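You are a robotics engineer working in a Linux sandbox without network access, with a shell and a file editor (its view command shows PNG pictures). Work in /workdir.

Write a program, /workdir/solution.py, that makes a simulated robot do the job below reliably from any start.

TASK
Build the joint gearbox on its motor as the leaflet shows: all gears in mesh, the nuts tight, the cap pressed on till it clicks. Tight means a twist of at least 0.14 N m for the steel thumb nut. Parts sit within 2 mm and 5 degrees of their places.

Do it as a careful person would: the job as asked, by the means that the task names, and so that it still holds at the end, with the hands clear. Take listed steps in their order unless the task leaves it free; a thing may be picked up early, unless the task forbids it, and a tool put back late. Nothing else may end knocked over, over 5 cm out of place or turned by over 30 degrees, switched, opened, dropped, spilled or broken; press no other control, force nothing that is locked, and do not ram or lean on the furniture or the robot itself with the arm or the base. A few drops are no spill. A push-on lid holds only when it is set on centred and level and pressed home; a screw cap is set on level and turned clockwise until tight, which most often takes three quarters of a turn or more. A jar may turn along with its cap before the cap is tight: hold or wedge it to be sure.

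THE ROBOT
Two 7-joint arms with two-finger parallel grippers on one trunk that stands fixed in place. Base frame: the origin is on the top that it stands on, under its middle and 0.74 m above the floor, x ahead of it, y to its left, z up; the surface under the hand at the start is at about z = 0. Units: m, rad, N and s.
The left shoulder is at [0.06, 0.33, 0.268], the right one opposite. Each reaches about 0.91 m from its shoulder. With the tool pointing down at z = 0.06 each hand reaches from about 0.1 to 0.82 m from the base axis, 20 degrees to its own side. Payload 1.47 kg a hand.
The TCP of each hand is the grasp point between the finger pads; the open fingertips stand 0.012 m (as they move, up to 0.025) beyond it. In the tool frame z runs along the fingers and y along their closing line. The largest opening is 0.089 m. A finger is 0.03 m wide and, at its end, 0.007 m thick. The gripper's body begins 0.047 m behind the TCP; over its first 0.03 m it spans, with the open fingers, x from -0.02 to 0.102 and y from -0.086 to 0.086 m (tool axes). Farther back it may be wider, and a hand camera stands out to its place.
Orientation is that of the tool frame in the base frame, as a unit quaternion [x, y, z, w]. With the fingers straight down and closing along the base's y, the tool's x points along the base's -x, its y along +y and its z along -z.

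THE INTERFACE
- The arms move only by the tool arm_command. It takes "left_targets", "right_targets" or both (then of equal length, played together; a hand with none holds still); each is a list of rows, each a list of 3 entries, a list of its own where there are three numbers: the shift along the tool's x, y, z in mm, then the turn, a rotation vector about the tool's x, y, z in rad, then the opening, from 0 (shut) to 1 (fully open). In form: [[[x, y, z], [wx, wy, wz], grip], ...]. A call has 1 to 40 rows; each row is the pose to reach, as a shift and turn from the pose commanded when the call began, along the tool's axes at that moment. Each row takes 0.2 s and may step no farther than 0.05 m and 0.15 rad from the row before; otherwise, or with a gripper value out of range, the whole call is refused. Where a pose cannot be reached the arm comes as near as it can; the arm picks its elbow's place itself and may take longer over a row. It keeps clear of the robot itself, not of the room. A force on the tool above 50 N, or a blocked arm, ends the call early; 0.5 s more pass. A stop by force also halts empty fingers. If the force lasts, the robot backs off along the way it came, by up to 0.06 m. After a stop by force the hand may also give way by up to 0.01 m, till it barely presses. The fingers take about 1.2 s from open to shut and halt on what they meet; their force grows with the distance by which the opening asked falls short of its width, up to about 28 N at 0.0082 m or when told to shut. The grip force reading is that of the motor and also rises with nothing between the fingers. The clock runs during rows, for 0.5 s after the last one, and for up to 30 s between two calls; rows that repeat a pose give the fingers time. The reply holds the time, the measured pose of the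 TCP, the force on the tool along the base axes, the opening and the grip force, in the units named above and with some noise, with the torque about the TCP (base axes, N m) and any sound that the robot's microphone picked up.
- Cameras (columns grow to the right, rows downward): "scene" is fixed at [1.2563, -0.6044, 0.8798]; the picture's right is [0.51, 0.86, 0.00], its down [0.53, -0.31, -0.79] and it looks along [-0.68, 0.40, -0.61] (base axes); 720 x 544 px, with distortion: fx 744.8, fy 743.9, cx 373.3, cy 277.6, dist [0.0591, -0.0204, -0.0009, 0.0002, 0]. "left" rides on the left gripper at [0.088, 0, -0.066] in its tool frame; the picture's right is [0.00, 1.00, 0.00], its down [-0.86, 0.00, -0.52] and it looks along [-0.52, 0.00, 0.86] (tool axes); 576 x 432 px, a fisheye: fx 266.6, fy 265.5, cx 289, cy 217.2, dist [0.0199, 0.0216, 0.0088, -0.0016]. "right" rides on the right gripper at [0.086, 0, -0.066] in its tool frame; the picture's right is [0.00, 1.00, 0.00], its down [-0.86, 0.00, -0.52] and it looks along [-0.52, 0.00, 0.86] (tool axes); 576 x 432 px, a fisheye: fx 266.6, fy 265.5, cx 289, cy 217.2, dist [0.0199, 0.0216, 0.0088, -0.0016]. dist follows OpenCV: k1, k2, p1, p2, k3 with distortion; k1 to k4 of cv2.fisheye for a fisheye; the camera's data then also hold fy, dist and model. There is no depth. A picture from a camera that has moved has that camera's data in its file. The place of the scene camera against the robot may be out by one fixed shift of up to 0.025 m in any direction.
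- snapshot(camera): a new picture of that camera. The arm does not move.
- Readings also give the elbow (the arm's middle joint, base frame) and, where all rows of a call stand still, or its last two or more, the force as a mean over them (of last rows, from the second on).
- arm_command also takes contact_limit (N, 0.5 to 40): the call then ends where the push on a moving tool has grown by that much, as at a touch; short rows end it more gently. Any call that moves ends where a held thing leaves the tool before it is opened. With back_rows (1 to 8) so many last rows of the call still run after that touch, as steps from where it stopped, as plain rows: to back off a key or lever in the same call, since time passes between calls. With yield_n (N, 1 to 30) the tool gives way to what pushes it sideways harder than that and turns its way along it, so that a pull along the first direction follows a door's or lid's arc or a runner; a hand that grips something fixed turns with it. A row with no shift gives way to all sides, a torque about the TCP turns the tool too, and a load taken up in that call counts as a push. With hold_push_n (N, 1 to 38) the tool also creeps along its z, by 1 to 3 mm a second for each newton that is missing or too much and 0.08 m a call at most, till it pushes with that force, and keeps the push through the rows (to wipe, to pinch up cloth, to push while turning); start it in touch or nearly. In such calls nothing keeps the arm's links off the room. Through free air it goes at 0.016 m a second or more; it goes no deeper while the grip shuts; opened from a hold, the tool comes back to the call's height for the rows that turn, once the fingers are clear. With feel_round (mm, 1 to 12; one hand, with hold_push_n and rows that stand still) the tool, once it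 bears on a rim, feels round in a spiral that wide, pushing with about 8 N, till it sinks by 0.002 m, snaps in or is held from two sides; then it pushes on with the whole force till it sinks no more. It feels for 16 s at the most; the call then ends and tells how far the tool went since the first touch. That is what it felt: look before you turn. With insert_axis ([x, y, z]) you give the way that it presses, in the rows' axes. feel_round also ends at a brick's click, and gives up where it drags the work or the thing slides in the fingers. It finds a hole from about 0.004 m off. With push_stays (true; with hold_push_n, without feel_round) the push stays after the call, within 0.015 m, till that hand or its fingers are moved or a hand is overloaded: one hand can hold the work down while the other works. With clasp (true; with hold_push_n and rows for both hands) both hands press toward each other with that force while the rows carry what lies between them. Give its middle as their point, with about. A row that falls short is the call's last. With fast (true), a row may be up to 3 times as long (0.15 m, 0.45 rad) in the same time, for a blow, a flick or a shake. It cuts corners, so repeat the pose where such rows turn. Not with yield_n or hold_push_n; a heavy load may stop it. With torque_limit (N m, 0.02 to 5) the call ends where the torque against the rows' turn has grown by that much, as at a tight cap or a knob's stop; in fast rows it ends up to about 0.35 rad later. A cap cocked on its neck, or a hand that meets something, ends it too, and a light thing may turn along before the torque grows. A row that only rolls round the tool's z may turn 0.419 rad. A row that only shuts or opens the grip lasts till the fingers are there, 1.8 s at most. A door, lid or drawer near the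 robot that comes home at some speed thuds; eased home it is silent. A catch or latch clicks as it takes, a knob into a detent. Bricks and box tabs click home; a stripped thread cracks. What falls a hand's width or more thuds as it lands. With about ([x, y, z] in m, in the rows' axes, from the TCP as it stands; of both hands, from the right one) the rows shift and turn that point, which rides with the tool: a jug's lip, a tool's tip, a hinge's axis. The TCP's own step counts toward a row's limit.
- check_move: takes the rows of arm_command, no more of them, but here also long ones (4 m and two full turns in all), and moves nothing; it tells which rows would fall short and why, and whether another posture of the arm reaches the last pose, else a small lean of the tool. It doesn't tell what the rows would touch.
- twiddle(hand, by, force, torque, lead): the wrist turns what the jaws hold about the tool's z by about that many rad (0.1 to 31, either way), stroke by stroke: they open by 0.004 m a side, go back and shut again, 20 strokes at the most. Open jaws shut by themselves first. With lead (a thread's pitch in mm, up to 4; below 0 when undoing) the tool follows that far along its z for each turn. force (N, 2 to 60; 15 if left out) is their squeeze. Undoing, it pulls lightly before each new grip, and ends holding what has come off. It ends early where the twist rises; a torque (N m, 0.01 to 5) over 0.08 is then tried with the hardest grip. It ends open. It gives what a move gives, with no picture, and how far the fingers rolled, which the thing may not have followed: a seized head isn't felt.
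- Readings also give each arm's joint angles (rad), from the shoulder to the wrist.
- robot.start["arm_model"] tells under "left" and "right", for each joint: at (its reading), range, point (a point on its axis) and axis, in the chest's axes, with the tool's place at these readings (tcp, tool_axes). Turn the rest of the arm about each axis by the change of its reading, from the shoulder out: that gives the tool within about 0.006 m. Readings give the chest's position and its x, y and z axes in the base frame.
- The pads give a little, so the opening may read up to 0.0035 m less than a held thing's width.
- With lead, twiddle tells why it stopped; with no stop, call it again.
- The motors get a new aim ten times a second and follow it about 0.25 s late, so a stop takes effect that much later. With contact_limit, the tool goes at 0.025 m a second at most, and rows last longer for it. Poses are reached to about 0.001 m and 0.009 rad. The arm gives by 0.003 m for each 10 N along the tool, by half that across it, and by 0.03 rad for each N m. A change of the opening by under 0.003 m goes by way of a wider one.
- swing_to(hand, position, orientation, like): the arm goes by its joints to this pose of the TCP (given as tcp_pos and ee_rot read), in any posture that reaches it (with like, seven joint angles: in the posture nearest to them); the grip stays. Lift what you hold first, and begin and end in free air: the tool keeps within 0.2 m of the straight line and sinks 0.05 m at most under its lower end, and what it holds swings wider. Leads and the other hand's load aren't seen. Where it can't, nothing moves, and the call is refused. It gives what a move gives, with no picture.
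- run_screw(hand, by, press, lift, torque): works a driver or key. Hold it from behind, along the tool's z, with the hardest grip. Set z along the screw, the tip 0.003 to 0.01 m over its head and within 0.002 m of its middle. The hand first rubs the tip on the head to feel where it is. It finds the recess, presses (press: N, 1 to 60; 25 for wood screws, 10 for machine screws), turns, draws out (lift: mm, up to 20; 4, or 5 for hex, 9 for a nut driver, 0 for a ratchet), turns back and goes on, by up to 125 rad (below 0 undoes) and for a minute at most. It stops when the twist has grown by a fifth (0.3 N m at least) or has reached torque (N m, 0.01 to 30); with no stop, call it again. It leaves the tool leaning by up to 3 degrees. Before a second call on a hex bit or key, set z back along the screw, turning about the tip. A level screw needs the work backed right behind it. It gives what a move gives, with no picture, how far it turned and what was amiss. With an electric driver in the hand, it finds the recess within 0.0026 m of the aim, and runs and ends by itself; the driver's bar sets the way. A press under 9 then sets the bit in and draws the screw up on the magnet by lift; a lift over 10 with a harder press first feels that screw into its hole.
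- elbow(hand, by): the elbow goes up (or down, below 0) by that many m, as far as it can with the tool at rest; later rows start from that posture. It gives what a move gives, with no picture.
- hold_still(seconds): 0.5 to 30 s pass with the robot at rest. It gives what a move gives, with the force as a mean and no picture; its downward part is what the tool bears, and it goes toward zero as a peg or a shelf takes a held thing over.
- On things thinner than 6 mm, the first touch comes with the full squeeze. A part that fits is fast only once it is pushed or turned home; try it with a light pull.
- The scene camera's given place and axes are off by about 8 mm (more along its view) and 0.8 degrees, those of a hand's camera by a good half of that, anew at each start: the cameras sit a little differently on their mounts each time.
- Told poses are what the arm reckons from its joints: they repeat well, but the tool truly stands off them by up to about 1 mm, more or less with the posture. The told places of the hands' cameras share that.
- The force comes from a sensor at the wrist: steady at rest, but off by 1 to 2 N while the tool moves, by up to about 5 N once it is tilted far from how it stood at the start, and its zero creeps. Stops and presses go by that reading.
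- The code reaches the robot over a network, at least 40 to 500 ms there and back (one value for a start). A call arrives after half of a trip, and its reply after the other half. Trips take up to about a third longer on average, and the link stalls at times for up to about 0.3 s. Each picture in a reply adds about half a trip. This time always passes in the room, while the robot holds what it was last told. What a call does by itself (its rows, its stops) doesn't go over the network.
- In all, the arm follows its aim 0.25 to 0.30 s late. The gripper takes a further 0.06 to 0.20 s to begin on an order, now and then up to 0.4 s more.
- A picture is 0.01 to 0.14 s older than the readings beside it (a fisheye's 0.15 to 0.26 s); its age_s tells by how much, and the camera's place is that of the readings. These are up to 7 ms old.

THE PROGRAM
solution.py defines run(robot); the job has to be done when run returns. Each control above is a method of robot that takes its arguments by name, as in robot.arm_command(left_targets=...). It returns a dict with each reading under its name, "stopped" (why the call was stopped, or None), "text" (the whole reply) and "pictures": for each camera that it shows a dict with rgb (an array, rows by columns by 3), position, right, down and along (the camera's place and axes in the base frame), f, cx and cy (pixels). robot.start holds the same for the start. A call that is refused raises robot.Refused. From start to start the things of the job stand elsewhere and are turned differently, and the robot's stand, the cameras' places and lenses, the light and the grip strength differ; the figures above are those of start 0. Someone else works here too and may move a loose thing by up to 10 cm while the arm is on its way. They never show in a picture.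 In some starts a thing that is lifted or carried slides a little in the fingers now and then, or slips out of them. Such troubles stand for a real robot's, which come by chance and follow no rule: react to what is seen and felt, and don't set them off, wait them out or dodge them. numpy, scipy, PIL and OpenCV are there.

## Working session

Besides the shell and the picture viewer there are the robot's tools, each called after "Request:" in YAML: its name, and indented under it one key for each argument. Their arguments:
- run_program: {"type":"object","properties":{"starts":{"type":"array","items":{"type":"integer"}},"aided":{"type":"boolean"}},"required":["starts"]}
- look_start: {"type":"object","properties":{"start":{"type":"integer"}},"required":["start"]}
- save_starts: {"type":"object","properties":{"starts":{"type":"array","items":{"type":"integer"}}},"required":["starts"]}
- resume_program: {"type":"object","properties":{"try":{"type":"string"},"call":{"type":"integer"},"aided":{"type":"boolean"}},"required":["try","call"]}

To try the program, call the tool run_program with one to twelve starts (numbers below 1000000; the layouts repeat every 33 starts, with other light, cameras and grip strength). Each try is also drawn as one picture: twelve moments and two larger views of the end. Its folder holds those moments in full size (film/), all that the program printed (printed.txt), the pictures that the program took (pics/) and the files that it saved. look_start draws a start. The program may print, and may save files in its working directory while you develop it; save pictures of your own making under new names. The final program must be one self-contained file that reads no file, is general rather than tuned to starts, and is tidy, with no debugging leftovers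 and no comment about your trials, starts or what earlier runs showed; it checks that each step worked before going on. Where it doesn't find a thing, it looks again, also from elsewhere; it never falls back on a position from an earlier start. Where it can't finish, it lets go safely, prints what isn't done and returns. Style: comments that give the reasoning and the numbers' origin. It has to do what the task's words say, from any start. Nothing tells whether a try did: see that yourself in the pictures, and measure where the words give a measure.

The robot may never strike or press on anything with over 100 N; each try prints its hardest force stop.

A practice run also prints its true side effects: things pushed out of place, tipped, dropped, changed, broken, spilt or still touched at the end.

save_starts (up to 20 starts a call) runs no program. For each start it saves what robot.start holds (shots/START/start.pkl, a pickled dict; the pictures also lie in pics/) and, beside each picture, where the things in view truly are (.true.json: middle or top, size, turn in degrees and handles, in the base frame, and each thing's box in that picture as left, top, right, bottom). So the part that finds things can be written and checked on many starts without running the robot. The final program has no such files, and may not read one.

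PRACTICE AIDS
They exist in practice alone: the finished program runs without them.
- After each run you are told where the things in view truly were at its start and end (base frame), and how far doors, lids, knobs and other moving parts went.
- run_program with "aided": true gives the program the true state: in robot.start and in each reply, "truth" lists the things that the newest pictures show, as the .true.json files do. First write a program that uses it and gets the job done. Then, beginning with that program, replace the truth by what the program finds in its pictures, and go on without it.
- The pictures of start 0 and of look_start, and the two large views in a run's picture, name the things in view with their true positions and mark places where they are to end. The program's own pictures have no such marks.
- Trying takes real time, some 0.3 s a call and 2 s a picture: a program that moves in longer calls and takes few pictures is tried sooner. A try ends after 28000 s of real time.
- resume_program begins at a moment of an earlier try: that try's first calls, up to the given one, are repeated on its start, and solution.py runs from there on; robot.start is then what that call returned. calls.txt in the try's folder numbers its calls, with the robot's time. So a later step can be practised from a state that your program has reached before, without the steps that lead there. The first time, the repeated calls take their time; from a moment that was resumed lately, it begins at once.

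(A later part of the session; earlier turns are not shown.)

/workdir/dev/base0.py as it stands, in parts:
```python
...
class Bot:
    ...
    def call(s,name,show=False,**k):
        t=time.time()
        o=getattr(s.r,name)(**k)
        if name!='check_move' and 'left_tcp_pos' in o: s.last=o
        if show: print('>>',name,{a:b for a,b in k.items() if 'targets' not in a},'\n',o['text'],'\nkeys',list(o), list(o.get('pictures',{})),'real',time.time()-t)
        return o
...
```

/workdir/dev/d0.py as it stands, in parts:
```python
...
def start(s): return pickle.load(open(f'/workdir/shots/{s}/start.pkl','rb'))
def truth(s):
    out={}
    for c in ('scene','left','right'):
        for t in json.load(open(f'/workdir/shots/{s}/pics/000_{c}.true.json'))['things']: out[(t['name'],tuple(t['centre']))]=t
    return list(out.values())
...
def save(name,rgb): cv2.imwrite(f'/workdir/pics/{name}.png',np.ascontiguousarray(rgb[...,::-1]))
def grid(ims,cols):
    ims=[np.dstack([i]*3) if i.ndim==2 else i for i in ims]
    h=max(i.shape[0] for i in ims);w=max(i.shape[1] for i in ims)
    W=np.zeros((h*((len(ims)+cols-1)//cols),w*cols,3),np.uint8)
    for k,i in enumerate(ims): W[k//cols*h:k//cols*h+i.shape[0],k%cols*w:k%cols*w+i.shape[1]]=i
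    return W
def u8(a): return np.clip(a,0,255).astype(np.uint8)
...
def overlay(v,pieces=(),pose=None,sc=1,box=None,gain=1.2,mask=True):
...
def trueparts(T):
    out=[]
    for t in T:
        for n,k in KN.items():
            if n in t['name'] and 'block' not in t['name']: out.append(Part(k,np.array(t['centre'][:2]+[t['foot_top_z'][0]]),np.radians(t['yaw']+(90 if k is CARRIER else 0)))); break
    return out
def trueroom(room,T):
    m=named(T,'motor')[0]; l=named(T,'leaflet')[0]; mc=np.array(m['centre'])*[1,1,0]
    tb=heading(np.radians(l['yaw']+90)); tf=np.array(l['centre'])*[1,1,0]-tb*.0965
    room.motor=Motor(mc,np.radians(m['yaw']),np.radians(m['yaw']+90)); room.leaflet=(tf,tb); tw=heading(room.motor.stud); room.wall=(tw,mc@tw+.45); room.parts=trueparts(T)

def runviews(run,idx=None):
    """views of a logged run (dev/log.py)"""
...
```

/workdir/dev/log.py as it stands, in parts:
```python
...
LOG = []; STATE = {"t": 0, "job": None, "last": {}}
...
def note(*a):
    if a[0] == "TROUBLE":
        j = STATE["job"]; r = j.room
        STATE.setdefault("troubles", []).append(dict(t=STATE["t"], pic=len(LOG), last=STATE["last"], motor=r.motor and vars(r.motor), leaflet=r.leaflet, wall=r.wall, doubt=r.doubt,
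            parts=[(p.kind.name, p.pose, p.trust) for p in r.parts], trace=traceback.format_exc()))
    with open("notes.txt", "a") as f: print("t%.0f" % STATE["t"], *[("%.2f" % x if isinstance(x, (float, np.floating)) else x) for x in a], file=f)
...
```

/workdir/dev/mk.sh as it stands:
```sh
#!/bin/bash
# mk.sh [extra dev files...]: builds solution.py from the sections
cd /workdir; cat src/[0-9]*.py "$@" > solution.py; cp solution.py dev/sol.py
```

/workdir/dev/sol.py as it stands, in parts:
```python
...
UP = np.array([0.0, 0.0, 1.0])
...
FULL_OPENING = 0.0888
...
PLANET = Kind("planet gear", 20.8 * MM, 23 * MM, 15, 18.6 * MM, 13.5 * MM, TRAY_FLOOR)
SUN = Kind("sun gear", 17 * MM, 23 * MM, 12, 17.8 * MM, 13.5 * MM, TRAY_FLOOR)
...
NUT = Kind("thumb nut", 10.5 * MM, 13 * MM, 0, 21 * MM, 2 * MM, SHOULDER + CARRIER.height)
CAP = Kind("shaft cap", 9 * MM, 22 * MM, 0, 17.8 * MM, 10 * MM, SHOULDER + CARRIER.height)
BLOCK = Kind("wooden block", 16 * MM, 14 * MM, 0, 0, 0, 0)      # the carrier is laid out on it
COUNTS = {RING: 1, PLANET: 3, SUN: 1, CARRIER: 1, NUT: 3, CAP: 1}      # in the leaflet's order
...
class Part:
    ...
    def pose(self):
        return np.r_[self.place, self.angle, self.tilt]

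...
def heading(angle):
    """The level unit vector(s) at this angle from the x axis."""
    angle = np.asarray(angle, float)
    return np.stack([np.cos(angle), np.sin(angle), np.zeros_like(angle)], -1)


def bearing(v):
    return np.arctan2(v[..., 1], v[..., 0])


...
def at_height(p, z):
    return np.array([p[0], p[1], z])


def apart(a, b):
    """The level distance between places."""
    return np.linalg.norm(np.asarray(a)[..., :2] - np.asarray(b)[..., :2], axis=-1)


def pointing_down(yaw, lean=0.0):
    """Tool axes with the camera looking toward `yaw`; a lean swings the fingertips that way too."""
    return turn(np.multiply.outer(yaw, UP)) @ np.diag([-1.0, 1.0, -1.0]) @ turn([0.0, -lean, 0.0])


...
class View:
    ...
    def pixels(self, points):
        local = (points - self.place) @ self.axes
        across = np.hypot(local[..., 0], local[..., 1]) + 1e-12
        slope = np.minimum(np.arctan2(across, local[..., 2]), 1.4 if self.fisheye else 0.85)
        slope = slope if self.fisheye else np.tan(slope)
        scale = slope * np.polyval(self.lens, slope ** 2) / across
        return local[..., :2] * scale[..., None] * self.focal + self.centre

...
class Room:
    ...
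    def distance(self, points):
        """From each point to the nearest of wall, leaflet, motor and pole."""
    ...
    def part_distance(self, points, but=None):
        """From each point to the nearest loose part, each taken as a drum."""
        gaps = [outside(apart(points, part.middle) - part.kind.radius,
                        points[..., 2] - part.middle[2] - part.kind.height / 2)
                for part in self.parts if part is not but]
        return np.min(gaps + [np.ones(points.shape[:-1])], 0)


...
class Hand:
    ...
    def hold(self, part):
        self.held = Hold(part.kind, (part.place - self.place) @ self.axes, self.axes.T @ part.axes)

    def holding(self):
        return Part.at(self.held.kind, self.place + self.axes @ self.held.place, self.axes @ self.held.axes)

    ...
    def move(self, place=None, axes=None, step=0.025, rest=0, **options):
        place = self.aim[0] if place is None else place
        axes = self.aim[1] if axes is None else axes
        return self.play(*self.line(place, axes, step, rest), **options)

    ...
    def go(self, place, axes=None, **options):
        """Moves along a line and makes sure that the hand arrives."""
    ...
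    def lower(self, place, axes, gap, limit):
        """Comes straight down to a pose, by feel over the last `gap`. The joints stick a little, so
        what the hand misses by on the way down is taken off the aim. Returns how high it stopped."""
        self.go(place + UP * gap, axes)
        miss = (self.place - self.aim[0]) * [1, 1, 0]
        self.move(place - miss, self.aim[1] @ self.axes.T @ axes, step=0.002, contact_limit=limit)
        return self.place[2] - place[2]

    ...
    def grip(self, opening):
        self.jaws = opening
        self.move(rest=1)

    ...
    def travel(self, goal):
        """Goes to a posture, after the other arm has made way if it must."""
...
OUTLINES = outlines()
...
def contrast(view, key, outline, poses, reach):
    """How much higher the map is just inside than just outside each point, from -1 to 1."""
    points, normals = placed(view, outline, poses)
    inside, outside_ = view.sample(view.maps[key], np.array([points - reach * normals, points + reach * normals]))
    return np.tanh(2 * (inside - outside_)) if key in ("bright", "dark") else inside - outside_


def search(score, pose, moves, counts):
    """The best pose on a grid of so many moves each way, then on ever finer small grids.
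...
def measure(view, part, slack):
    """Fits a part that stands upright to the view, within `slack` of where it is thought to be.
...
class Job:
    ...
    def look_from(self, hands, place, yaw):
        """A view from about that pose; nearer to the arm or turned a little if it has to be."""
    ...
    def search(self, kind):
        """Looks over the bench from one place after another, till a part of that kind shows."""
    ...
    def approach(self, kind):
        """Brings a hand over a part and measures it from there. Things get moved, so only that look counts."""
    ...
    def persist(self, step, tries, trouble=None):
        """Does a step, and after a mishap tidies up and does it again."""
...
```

View /workdir/pics/drop.png

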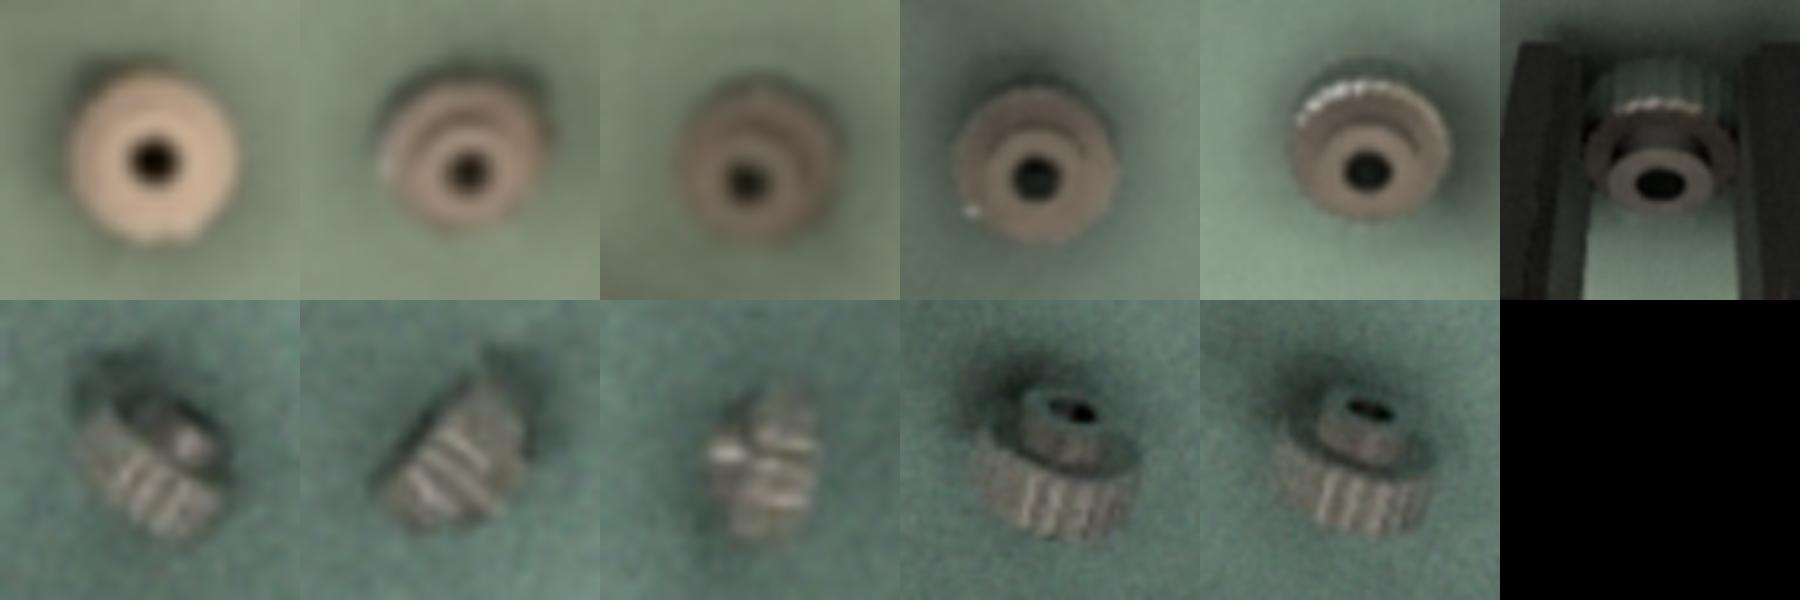

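```bash
cd /workdir/dev; python -c "import scipy,numpy,cv2;print(scipy.__version__,numpy.__version__,cv2.__version__)"; cat > q14.py <<'E'
from d0 import *
run='023_start8'
D=pickle.load(open(f'/workdir/runs/{run}/log.pkl','rb'))['log']
I=[i for i,e in enumerate(D) if 277<e['last']['t']<290]
room,H,V=runviews(run,I); ims=[]
for v in V[:1]:
    p=[p for p in trueparts(v.truth) if p.kind is SUN][0]
    q,ql=measure(v,p,.009); print(ql,[np.nanmean(contrast(v,k,o,q.pose[None],.0012)) for k,o in OUTLINES[SUN]],[np.isfinite(contrast(v,k,o,q.pose[None],.0012)).mean() for k,o in OUTLINES[SUN]])
    c=v.pixels(p.middle).astype(int); r=50; box=(c[0]-r,c[1]-r,c[0]+r,c[1]+r)
    ims+=[overlay(v),overlay(v,OUTLINES[SUN],q.pose,4,box),cv2.resize(u8(np.nan_to_num(v.maps[SUN],nan=.5)[box[1]:box[3],box[0]:box[2]]*255),None,fx=4,fy=4)]
save('sun',grid(ims,3))
E
python q14.py; cd ..; grep -h "measured" runs/02[23]*/notes.txt runs/022*/printed.txt | awk '{print $4, $(NF), $(NF-2)}' | sort | awk '{k=$1" "$2; n[k]++; v[k]=v[k]" "$3} END{for(k in n) print k, n[k], v[k]}' | sort | cut -c1-200
```

```text
1.16.1 2.3.5 4.12.0
0.21067845303079355 [np.float32(0.38074288), np.float32(-0.2930791), np.float32(0.81132615)] [np.float64(1.0), np.float64(1.0), np.float64(1.0)]
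carrier -0.35 10  0.79 0.87 0.93 0.95 0.98 0.98 0.98 0.99 0.99 0.99
carrier 0.00 24  0.54 0.59 0.60 0.60 0.61 0.62 0.62 0.64 0.66 0.68 0.68 0.68 0.69 0.69 0.69 0.69 0.69 0.70 0.70 0.77 0.79 0.79 0.80 0.82
left one 4  the the the the
planet -0.35 7  0.56 0.56 0.63 0.63 0.66 0.66 0.69
planet -0.70 3  0.66 0.68 0.71
planet 0.00 85  0.41 0.41 0.41 0.42 0.42 0.42 0.43 0.53 0.55 0.56 0.57 0.57 0.58 0.58 0.60 0.61 0.61 0.61 0.61 0.61 0.61 0.62 0.62 0.62 0.63 0.63 0.63 0.63 0.63 0.63 0.63 0.63 0.63 0.63 0.64 0.64 0.64
right one 2  the the
ring -0.35 1  0.67
ring 0.00 28  0.58 0.60 0.60 0.60 0.60 0.61 0.62 0.63 0.63 0.63 0.63 0.63 0.64 0.64 0.66 0.66 0.67 0.67 0.67 0.67 0.67 0.68 0.68 0.68 0.68 0.69 0.69 0.70
shaft -0.70 1  0.86
shaft 0.00 16  0.77 0.79 0.86 0.87 0.88 0.88 0.88 0.89 0.89 0.89 0.90 0.90 0.90 0.91 0.91 0.93
sun -0.35 9  0.20 0.21 0.22 0.35 0.42 0.43 0.43 0.48 0.48
sun 0.00 26  0.15 0.16 0.32 0.32 0.33 0.35 0.38 0.38 0.41 0.42 0.42 0.42 0.44 0.47 0.48 0.48 0.48 0.50 0.52 0.53 0.56 0.56 0.64 0.65 0.66 0.66
thumb -0.35 6  0.87 0.90 0.93 0.93 0.93 0.94
thumb -0.70 10  0.89 0.91 0.93 0.94 0.94 0.94 0.94 0.94 0.94 0.94
thumb -1.00 1  0.86
thumb 0.00 58  0.29 0.31 0.67 0.82 0.85 0.86 0.87 0.89 0.90 0.90 0.90 0.91 0.91 0.91 0.91 0.92 0.92 0.92 0.92 0.92 0.92 0.92 0.92 0.93 0.93 0.93 0.93 0.93 0.93 0.93 0.93 0.93 0.94 0.94 0.94 0.94 0.94 
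```

View /workdir/pics/sun.png

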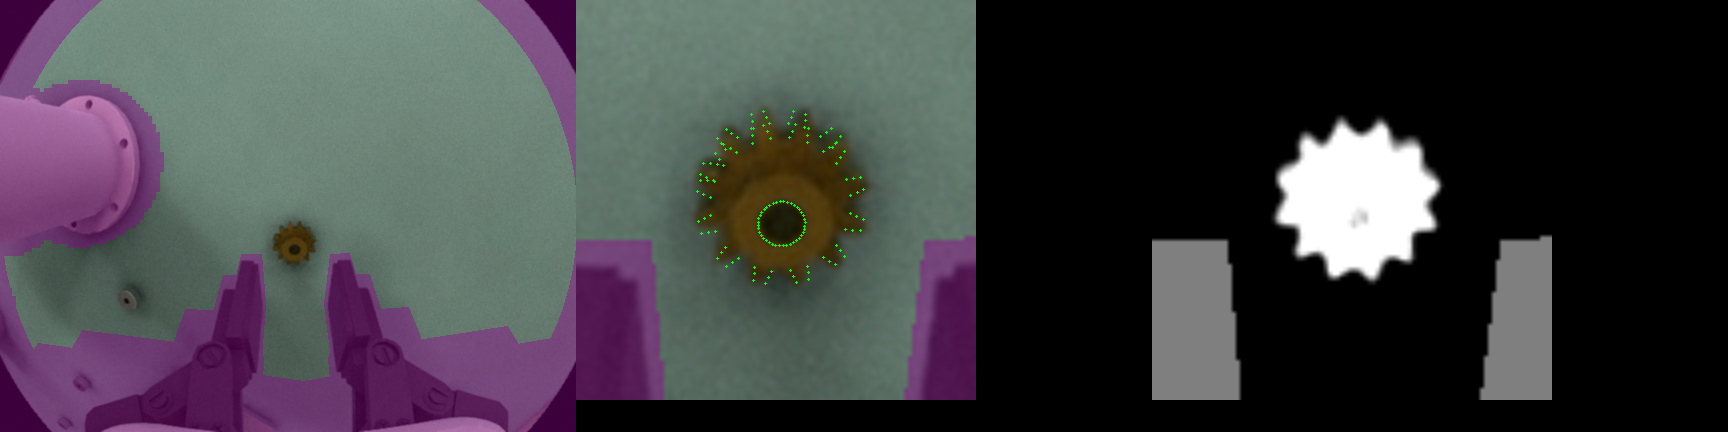

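```bash
cd /workdir; cp -r src dev/src_v3; cat > dev/x1.py <<'E'

# ---- experiment: topple the small parts and photograph them ----
def four(job, place):
    for yaw in np.arange(4) * np.pi / 2 + 0.3:
        job.look_from(job.hands, at_height(place - 0.02 * heading(yaw), 0.075), yaw)
def far(job, place):
    job.look_from(job.hands, at_height(place, 0.25), bearing(job.room.motor.middle - place))
def _run(robot):
    global LEANS
    job = Job(robot); job.persist(job.get_ready, 3); room = job.room
    rng = np.random.default_rng(int(abs(robot.start["left_tcp_pos"][0]) * 1e4))
    done = []
    for kind in (PLANET, SUN, NUT, CAP, PLANET, NUT, PLANET, NUT):
        try:
            LEANS = (0.6, 0.0, -0.35, -0.7)
            room.parts = [p for p in room.parts if not any(apart(p.place, d) < 0.03 for d in done)] + [Part(BLOCK, d, trust=np.inf) for d in done]
            part, grasp = job.approach(kind); hand = grasp.reach.hand
            hand.go(grasp.reach.place + UP * 0.055, grasp.reach.axes); hand.lower(grasp.reach.place, grasp.reach.axes, 0.03, 6); hand.grip(0.0)
            if hand.width < 0.01: continue
            hand.hold(part); room.parts.remove(part); hand.go(grasp.reach.place + UP * 0.06)
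            grid = np.array(list(itertools.product(np.arange(-0.3, 0.31, 0.03), repeat=2)))
            spots = room.motor.middle + np.c_[grid, np.zeros(len(grid))]
            free = np.minimum(room.distance(spots + UP * 0.01), room.part_distance(spots)) - 0.02
            worth = np.minimum(free, 0.09) * 10 - np.abs(apart(spots, hand.arm.shoulder) - 0.42)
            spots = spots[np.argsort(-worth)[:6]]
            axes = np.tile(pointing_down(np.arange(8) * np.pi / 4, -1.05), (6, 1, 1))
            reach = hand.reach(np.repeat(spots, 8, 0) + UP * rng.uniform(0.03, 0.06) - axes @ hand.held.place, axes, 0.05, extra=rng.uniform(0, 1, 48))
            hand.travel(reach.posture); hand.go(reach.place, reach.axes); where = at_height(hand.holding().place, 0)
            hand.held = None; hand.grip(FULL_OPENING); hand.go(hand.aim[0] + UP * 0.08)
            far(job, where)
            T = [t for t in LOG[-1]["truth"] if kind.name.split()[-2 if kind in (PLANET, SUN) else -1] in t["name"]]
            t = min(T, key=lambda t: apart(t["centre"], where)); note("DROPPED", kind.name, t["centre"], t["tilt"], len(LOG))
            done.append(at_height(t["centre"], 0)); room.parts.append(Part(BLOCK, done[-1], trust=np.inf))
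            four(job, done[-1])
        except Trouble as e:
            note("skip", e)
            for h in job.hands:
                h.held = None; h.grip(FULL_OPENING)
                if h.place[2] < .15: h.move(at_height(h.place, .16))
E
dev/mk.sh dev/log.py dev/x1.py; python -c "import solution"
```

```text
(no output)
```

Request:
run_program:
  starts: [0,1,3,9]
  aided: true

```text
start 0: the program ran to its end; ended at 538 s after 328 calls; force stops 0; side effects: none; picture: runs/024_start0/film.png
truly, at the start (base frame, m): ring gear middle [0.192, 0.06, 0.009], turned 19.0 degrees; planet gear middle [0.207, -0.22, 0.012], turned -96.0 degrees; planet gear middle [0.275, -0.174, 0.012], turned 0.0 degrees; planet gear middle [0.5, -0.108, 0.012], turned -27.0 degrees; sun gear middle [0.376, -0.124, 0.012], turned -125.0 degrees; carrier plate middle [0.594, 0.153, 0.017], turned 5.0 degrees; steel thumb nut middle [0.739, -0.086, 0.007], turned 159.0 degrees; steel thumb nut middle [0.682, -0.043, 0.007], turned -137.0 degrees; steel thumb nut middle [0.612, -0.093, 0.007], turned 81.0 degrees; shaft cap middle [0.574, -0.02, 0.011], turned -105.0 degrees; joint motor middle [0.43, 0.03, 0.047], turned 0.0 degrees; gearbox leaflet middle [0.432, 0.339, 0.133], turned -5.0 degrees; round wooden block middle [0.595, 0.146, 0.007], turned -97.0 degrees
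truly, at the end (base frame, m): ring gear middle [0.192, 0.06, 0.009], turned 19.0 degrees; planet gear middle [0.209, -0.253, 0.012], turned 83.0 degrees; planet gear middle [0.088, -0.114, 0.012], turned 114.0 degrees; planet gear middle [0.154, -0.098, 0.012], turned 129.0 degrees; sun gear middle [0.446, -0.283, 0.012], turned 2.0 degrees; carrier plate middle [0.594, 0.153, 0.017], turned 5.0 degrees; steel thumb nut middle [0.587, -0.112, 0.01], turned -4.0 degrees; steel thumb nut middle [0.6, 0.016, 0.009], turned -42.0 degrees; steel thumb nut middle [0.357, -0.203, 0.007], turned 109.0 degrees; shaft cap middle [0.728, 0.103, 0.011], turned -160.0 degrees; joint motor middle [0.43, 0.03, 0.047], turned 0.0 degrees; round wooden block middle [0.595, 0.146, 0.007], turned -97.0 degrees; gearbox leaflet middle [0.432, 0.339, 0.133], turned -5.0 degrees

start 1: the program ran to its end; ended at 429 s after 265 calls; force stops 0; side effects: none; picture: runs/024_start1/film.png
truly, at the start (base frame, m): ring gear middle [0.287, 0.022, 0.009], turned 106.0 degrees; planet gear middle [0.233, -0.257, 0.012], turned -44.0 degrees; planet gear middle [0.145, 0.088, 0.012], turned -152.0 degrees; planet gear middle [0.191, -0.103, 0.012], turned 171.0 degrees; sun gear middle [0.075, 0.061, 0.012], turned -65.0 degrees; carrier plate middle [0.506, -0.254, 0.017], turned -43.0 degrees; steel thumb nut middle [0.366, -0.383, 0.007], turned -52.0 degrees; steel thumb nut middle [0.681, -0.297, 0.007], turned -32.0 degrees; steel thumb nut middle [0.599, -0.28, 0.007], turned -23.0 degrees; shaft cap middle [0.497, -0.446, 0.011], turned -72.0 degrees; gearbox leaflet middle [0.59, 0.064, 0.133], turned -48.0 degrees; joint motor middle [0.396, -0.141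, 0.047], turned -45.0 degrees; round wooden block middle [0.502, -0.259, 0.007], turned -145.0 degrees
truly, at the end (base frame, m): ring gear middle [0.287, 0.022, 0.009], turned 106.0 degrees; planet gear middle [0.522, -0.442, 0.012], turned -150.0 degrees; planet gear middle [0.145, 0.088, 0.012], turned -152.0 degrees; planet gear middle [0.105, -0.087, 0.012], turned -3.0 degrees; sun gear middle [0.675, -0.451, 0.012], turned -153.0 degrees; carrier plate middle [0.506, -0.254, 0.017], turned -43.0 degrees; steel thumb nut middle [0.37, -0.393, 0.01], turned 39.0 degrees; steel thumb nut middle [0.699, -0.182, 0.007], turned 11.0 degrees; steel thumb nut middle [0.283, -0.407, 0.007], turned -144.0 degrees; shaft cap middle [0.493, -0.447, 0.011], turned -70.0 degrees; round wooden block middle [0.502, -0.259, 0.007], turned -145.0 degrees; joint motor middle [0.396, -0.141, 0.047], turned -45.0 degrees; gearbox leaflet middle [0.59, 0.064, 0.133], turned -48.0 degrees

start 3: the program ran to its end; ended at 512 s after 288 calls; force stops 0; side effects: none; picture: runs/024_start3/film.png
truly, at the start (base frame, m): ring gear middle [0.294, 0.308, 0.009], turned -179.0 degrees; planet gear middle [0.152, 0.423, 0.012], turned 110.0 degrees; planet gear middle [0.234, -0.018, 0.012], turned -50.0 degrees; planet gear middle [0.101, 0.228, 0.012], turned -77.0 degrees; sun gear middle [0.23, 0.495, 0.012], turned 21.0 degrees; carrier plate middle [0.324, -0.081, 0.017], turned -92.0 degrees; steel thumb nut middle [0.208, -0.277, 0.007], turned 49.0 degrees; steel thumb nut middle [0.055, -0.087, 0.007], turned 73.0 degrees; steel thumb nut middle [0.08, 0.111, 0.007], turned -64.0 degrees; shaft cap middle [0.412, 0.1, 0.011], turned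 -82.0 degrees; gearbox leaflet middle [0.576, 0.041, 0.133], turned -97.0 degrees; joint motor middle [0.28, 0.12, 0.047], turned -90.0 degrees; round wooden block middle [0.317, -0.08, 0.007], turned 166.0 degrees
truly, at the end (base frame, m): ring gear middle [0.294, 0.308, 0.009], turned -179.0 degrees; planet gear middle [0.604, 0.447, 0.012], turned 150.0 degrees; planet gear middle [-0.043, 0.197, 0.012], turned 121.0 degrees; planet gear middle [0.077, 0.145, 0.012], turned -68.0 degrees; sun gear middle [0.468, 0.362, 0.012], turned 119.0 degrees; carrier plate middle [0.324, -0.081, 0.017], turned -92.0 degrees; steel thumb nut middle [0.208, -0.277, 0.007], turned 51.0 degrees; steel thumb nut middle [0.137, -0.087, 0.01], turned -96.0 degrees; steel thumb nut middle [0.065, 0.105, 0.01], turned 45.0 degrees; shaft cap middle [-0.014, -0.154, 0.009], turned 92.0 degrees; joint motor middle [0.28, 0.12, 0.047], turned -90.0 degrees; round wooden block middle [0.317, -0.08, 0.007], turned 166.0 degrees; striped crossbar middle [0.175, -0.68, 0.006], turned 3.0 degrees

start 9: the program ran to its end; ended at 495 s after 326 calls; force stops 0; side effects: none; picture: runs/024_start9/film.png
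truly, at the start (base frame, m): ring gear middle [0.353, 0.038, 0.009], turned 180.0 degrees; planet gear middle [0.312, -0.179, 0.012], turned 139.0 degrees; planet gear middle [0.615, -0.126, 0.012], turned 87.0 degrees; planet gear middle [0.174, 0.029, 0.012], turned 16.0 degrees; sun gear middle [0.447, -0.129, 0.012], turned 70.0 degrees; carrier plate middle [0.746, 0.074, 0.017], turned 46.0 degrees; steel thumb nut middle [0.671, -0.116, 0.007], turned -43.0 degrees; steel thumb nut middle [0.766, -0.07, 0.007], turned -178.0 degrees; steel thumb nut middle [0.553, -0.111, 0.007], turned 40.0 degrees; shaft cap middle [0.714, -0.183, 0.011], turned -88.0 degrees; joint motor middle [0.53, 0.03, 0.047], turned 0.0 degrees; gearbox leaflet middle [0.603, 0.273, 0.133], turned 2.0 degrees
truly, at the end (base frame, m): ring gear middle [0.353, 0.038, 0.009], turned 180.0 degrees; planet gear middle [0.357, -0.217, 0.012], turned 87.0 degrees; planet gear middle [0.177, -0.114, 0.012], turned 87.0 degrees; planet gear middle [0.231, -0.274, 0.012], turned -81.0 degrees; sun gear middle [0.48, -0.251, 0.012], turned -122.0 degrees; carrier plate middle [0.746, 0.074, 0.017], turned 46.0 degrees; steel thumb nut middle [0.189, 0.146, 0.01], turned -156.0 degrees; steel thumb nut middle [0.291, -0.136, 0.007], turned 42.0 degrees; steel thumb nut middle [0.442, -0.165, 0.007], turned 48.0 degrees; shaft cap middle [0.633, -0.235, 0.009], turned 64.0 degrees; joint motor middle [0.53, 0.03, 0.047], turned 0.0 degrees; gearbox leaflet middle [0.603, 0.273, 0.133], turned 2.0 degrees
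```

```bash
cd /workdir; for s in 0 1 3 9; do echo == $s; grep -E "DROPPED|skip|TROUBLE|TILTED|<" runs/024_start$s/notes.txt | cut -c1-130; done
```

```text
== 0
t116 DROPPED planet gear [0.088, -0.114, 0.012] 0 17
t179 DROPPED sun gear [0.501, -0.241, 0.012] 0 23
t235    TILTED 28 steel thumb nut [0.357, -0.203, 0.007] 180
t235 DROPPED thumb nut [0.357, -0.203, 0.007] 180 29
t284    TILTED 34 shaft cap [0.728, 0.103, 0.011] 180
t284 DROPPED shaft cap [0.728, 0.103, 0.011] 180 35
t340 DROPPED planet gear [0.154, -0.098, 0.012] 0 41
t394    TILTED 46 steel thumb nut [0.6, 0.016, 0.009] 45
t394 DROPPED thumb nut [0.6, 0.016, 0.009] 45 47
t452 DROPPED planet gear [0.209, -0.253, 0.012] 0 53
t516    TILTED 58 steel thumb nut [0.587, -0.112, 0.01] 90
t516 DROPPED thumb nut [0.587, -0.112, 0.01] 90 59
== 1
t143 DROPPED sun gear [0.675, -0.451, 0.012] 0 18
t199    TILTED 23 steel thumb nut [0.283, -0.407, 0.007] 180
t199 DROPPED thumb nut [0.283, -0.407, 0.007] 180 24
t231 skip the shaft cap slipped out of the fingers
t232    < arm_command stopped in row 1 (right hand): the held thing left the tool; the commanded pose   
t271 DROPPED planet gear [0.522, -0.442, 0.012] 0 31
t307    < arm_command stopped in row 12 (right hand): the held thing left the tool; the commanded pose  
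t307 skip the thumb nut slipped out of the fingers
t350 DROPPED planet gear [0.105, -0.087, 0.012] 0 38
t412    TILTED 43 steel thumb nut [0.37, -0.393, 0.01] 90
t412 DROPPED thumb nut [0.37, -0.393, 0.01] 90 44
== 3
t121 DROPPED planet gear [-0.043, 0.197, 0.012] 0 17
t181 DROPPED sun gear [0.468, 0.362, 0.012] 0 21
t243    TILTED 26 steel thumb nut [0.137, -0.087, 0.01] 90
t243 DROPPED thumb nut [0.137, -0.087, 0.01] 90 27
t311    TILTED 32 shaft cap [-0.014, -0.154, 0.009] 90
t311 DROPPED shaft cap [-0.014, -0.154, 0.009] 90 33
t375 DROPPED planet gear [0.604, 0.447, 0.012] 0 37
t427 DROPPED thumb nut [0.08, 0.111, 0.007] 0 42
t486    < arm_command stopped in row 8 (left hand): the held thing left the tool; the commanded pose i  
t486 skip the planet gear slipped out of the fingers
t507 skip the thumb nut slipped out of the fingers
t508    < arm_command stopped in row 1 (right hand): the held thing left the tool; the commanded pose   
== 9
t104    TILTED 16 planet gear [0.177, -0.114, 0.012] 180
t104 DROPPED planet gear [0.177, -0.114, 0.012] 180 17
t152 DROPPED sun gear [0.48, -0.251, 0.012] 0 23
t207    TILTED 28 steel thumb nut [0.189, 0.146, 0.01] 90
t207 DROPPED thumb nut [0.189, 0.146, 0.01] 90 29
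t262    TILTED 34 shaft cap [0.633, -0.235, 0.009] 90
t262 DROPPED shaft cap [0.633, -0.235, 0.009] 90 35
t306 DROPPED planet gear [0.357, -0.217, 0.012] 0 41
t363 DROPPED thumb nut [0.442, -0.165, 0.007] 0 47
t416 DROPPED planet gear [0.231, -0.274, 0.012] 0 53
t479 DROPPED thumb nut [0.291, -0.136, 0.007] 0 59
```

```bash
cd /workdir/dev; cat > cases.py <<'E'
from d0 import *
import re,glob
def cases(pat='024_*'):
    out=[]
    for f in sorted(glob.glob(f'/workdir/runs/{pat}/notes.txt')):
        run=f.split('/')[-2]; D=pickle.load(open(f[:-9]+'log.pkl','rb'))['log']
        for l in open(f):
            m=re.search(r'DROPPED (.*) \[(.*)\] (\d+) (\d+)',l)
            if m:
                kind=[k for k in COUNTS if k.name==m[1]][0]; i=int(m[4]); I=[i-1]
                while i<len(D) and 'four' in D[i]['who']: I.append(i); i+=1
                room,H,V=runviews(run,I); trueroom(room,truth(int(run.split('start')[1])%33)); c=np.array(eval(m[2]))
                t=min([t for t in V[-1].truth if kind.name in t['name']],key=lambda t:apart(t['centre'],c))
                out.append(dict(run=run,kind=kind,c=np.array(t['centre']),tilt=t['tilt'],yaw=t['yaw'],far=V[0],views=V[1:],room=room))
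    return out
def crop(v,c,size,px=150,gain=1.2):
    p=v.pixels(c).astype(int); r=int(size/np.linalg.norm(v.place-c)*266); p=np.clip(p,r,[576-r,432-r])
    box=(p[0]-r,p[1]-r,p[0]+r,p[1]+r); return box,px/2/r
if __name__=='__main__':
    C=cases(); pickle.dump(C,open('/tmp/cases.pkl','wb')); ims=[]
    for c in C:
        if c['tilt']==0 and c['kind'] is not CAP: continue
        row=[]
        for v in c['views']:
            box,sc=crop(v,c['c'],c['kind'].radius*1.9,200); im=overlay(v,sc=sc,box=box,gain=1.2,mask=False)
            im=u8(255*(im/255.)**.6); row.append(cv2.resize(im,(200,200)))
        ims+=row+[np.zeros((200,200,3),np.uint8)]*(4-len(row)); print(c['run'],c['kind'].name,c['tilt'],len(row))
    save('drop',grid(ims,8))
E
cd ..; dev/mk.sh; cd dev; python cases.py
```

```text
024_start0 thumb nut 180 4
024_start0 shaft cap 180 4
024_start0 thumb nut 45 4
024_start0 thumb nut 90 4
024_start1 thumb nut 180 3
024_start1 thumb nut 90 4
024_start3 thumb nut 90 4
024_start3 shaft cap 90 2
024_start3 thumb nut 90 4
024_start9 planet gear 180 4
024_start9 thumb nut 90 4
024_start9 shaft cap 90 4
```

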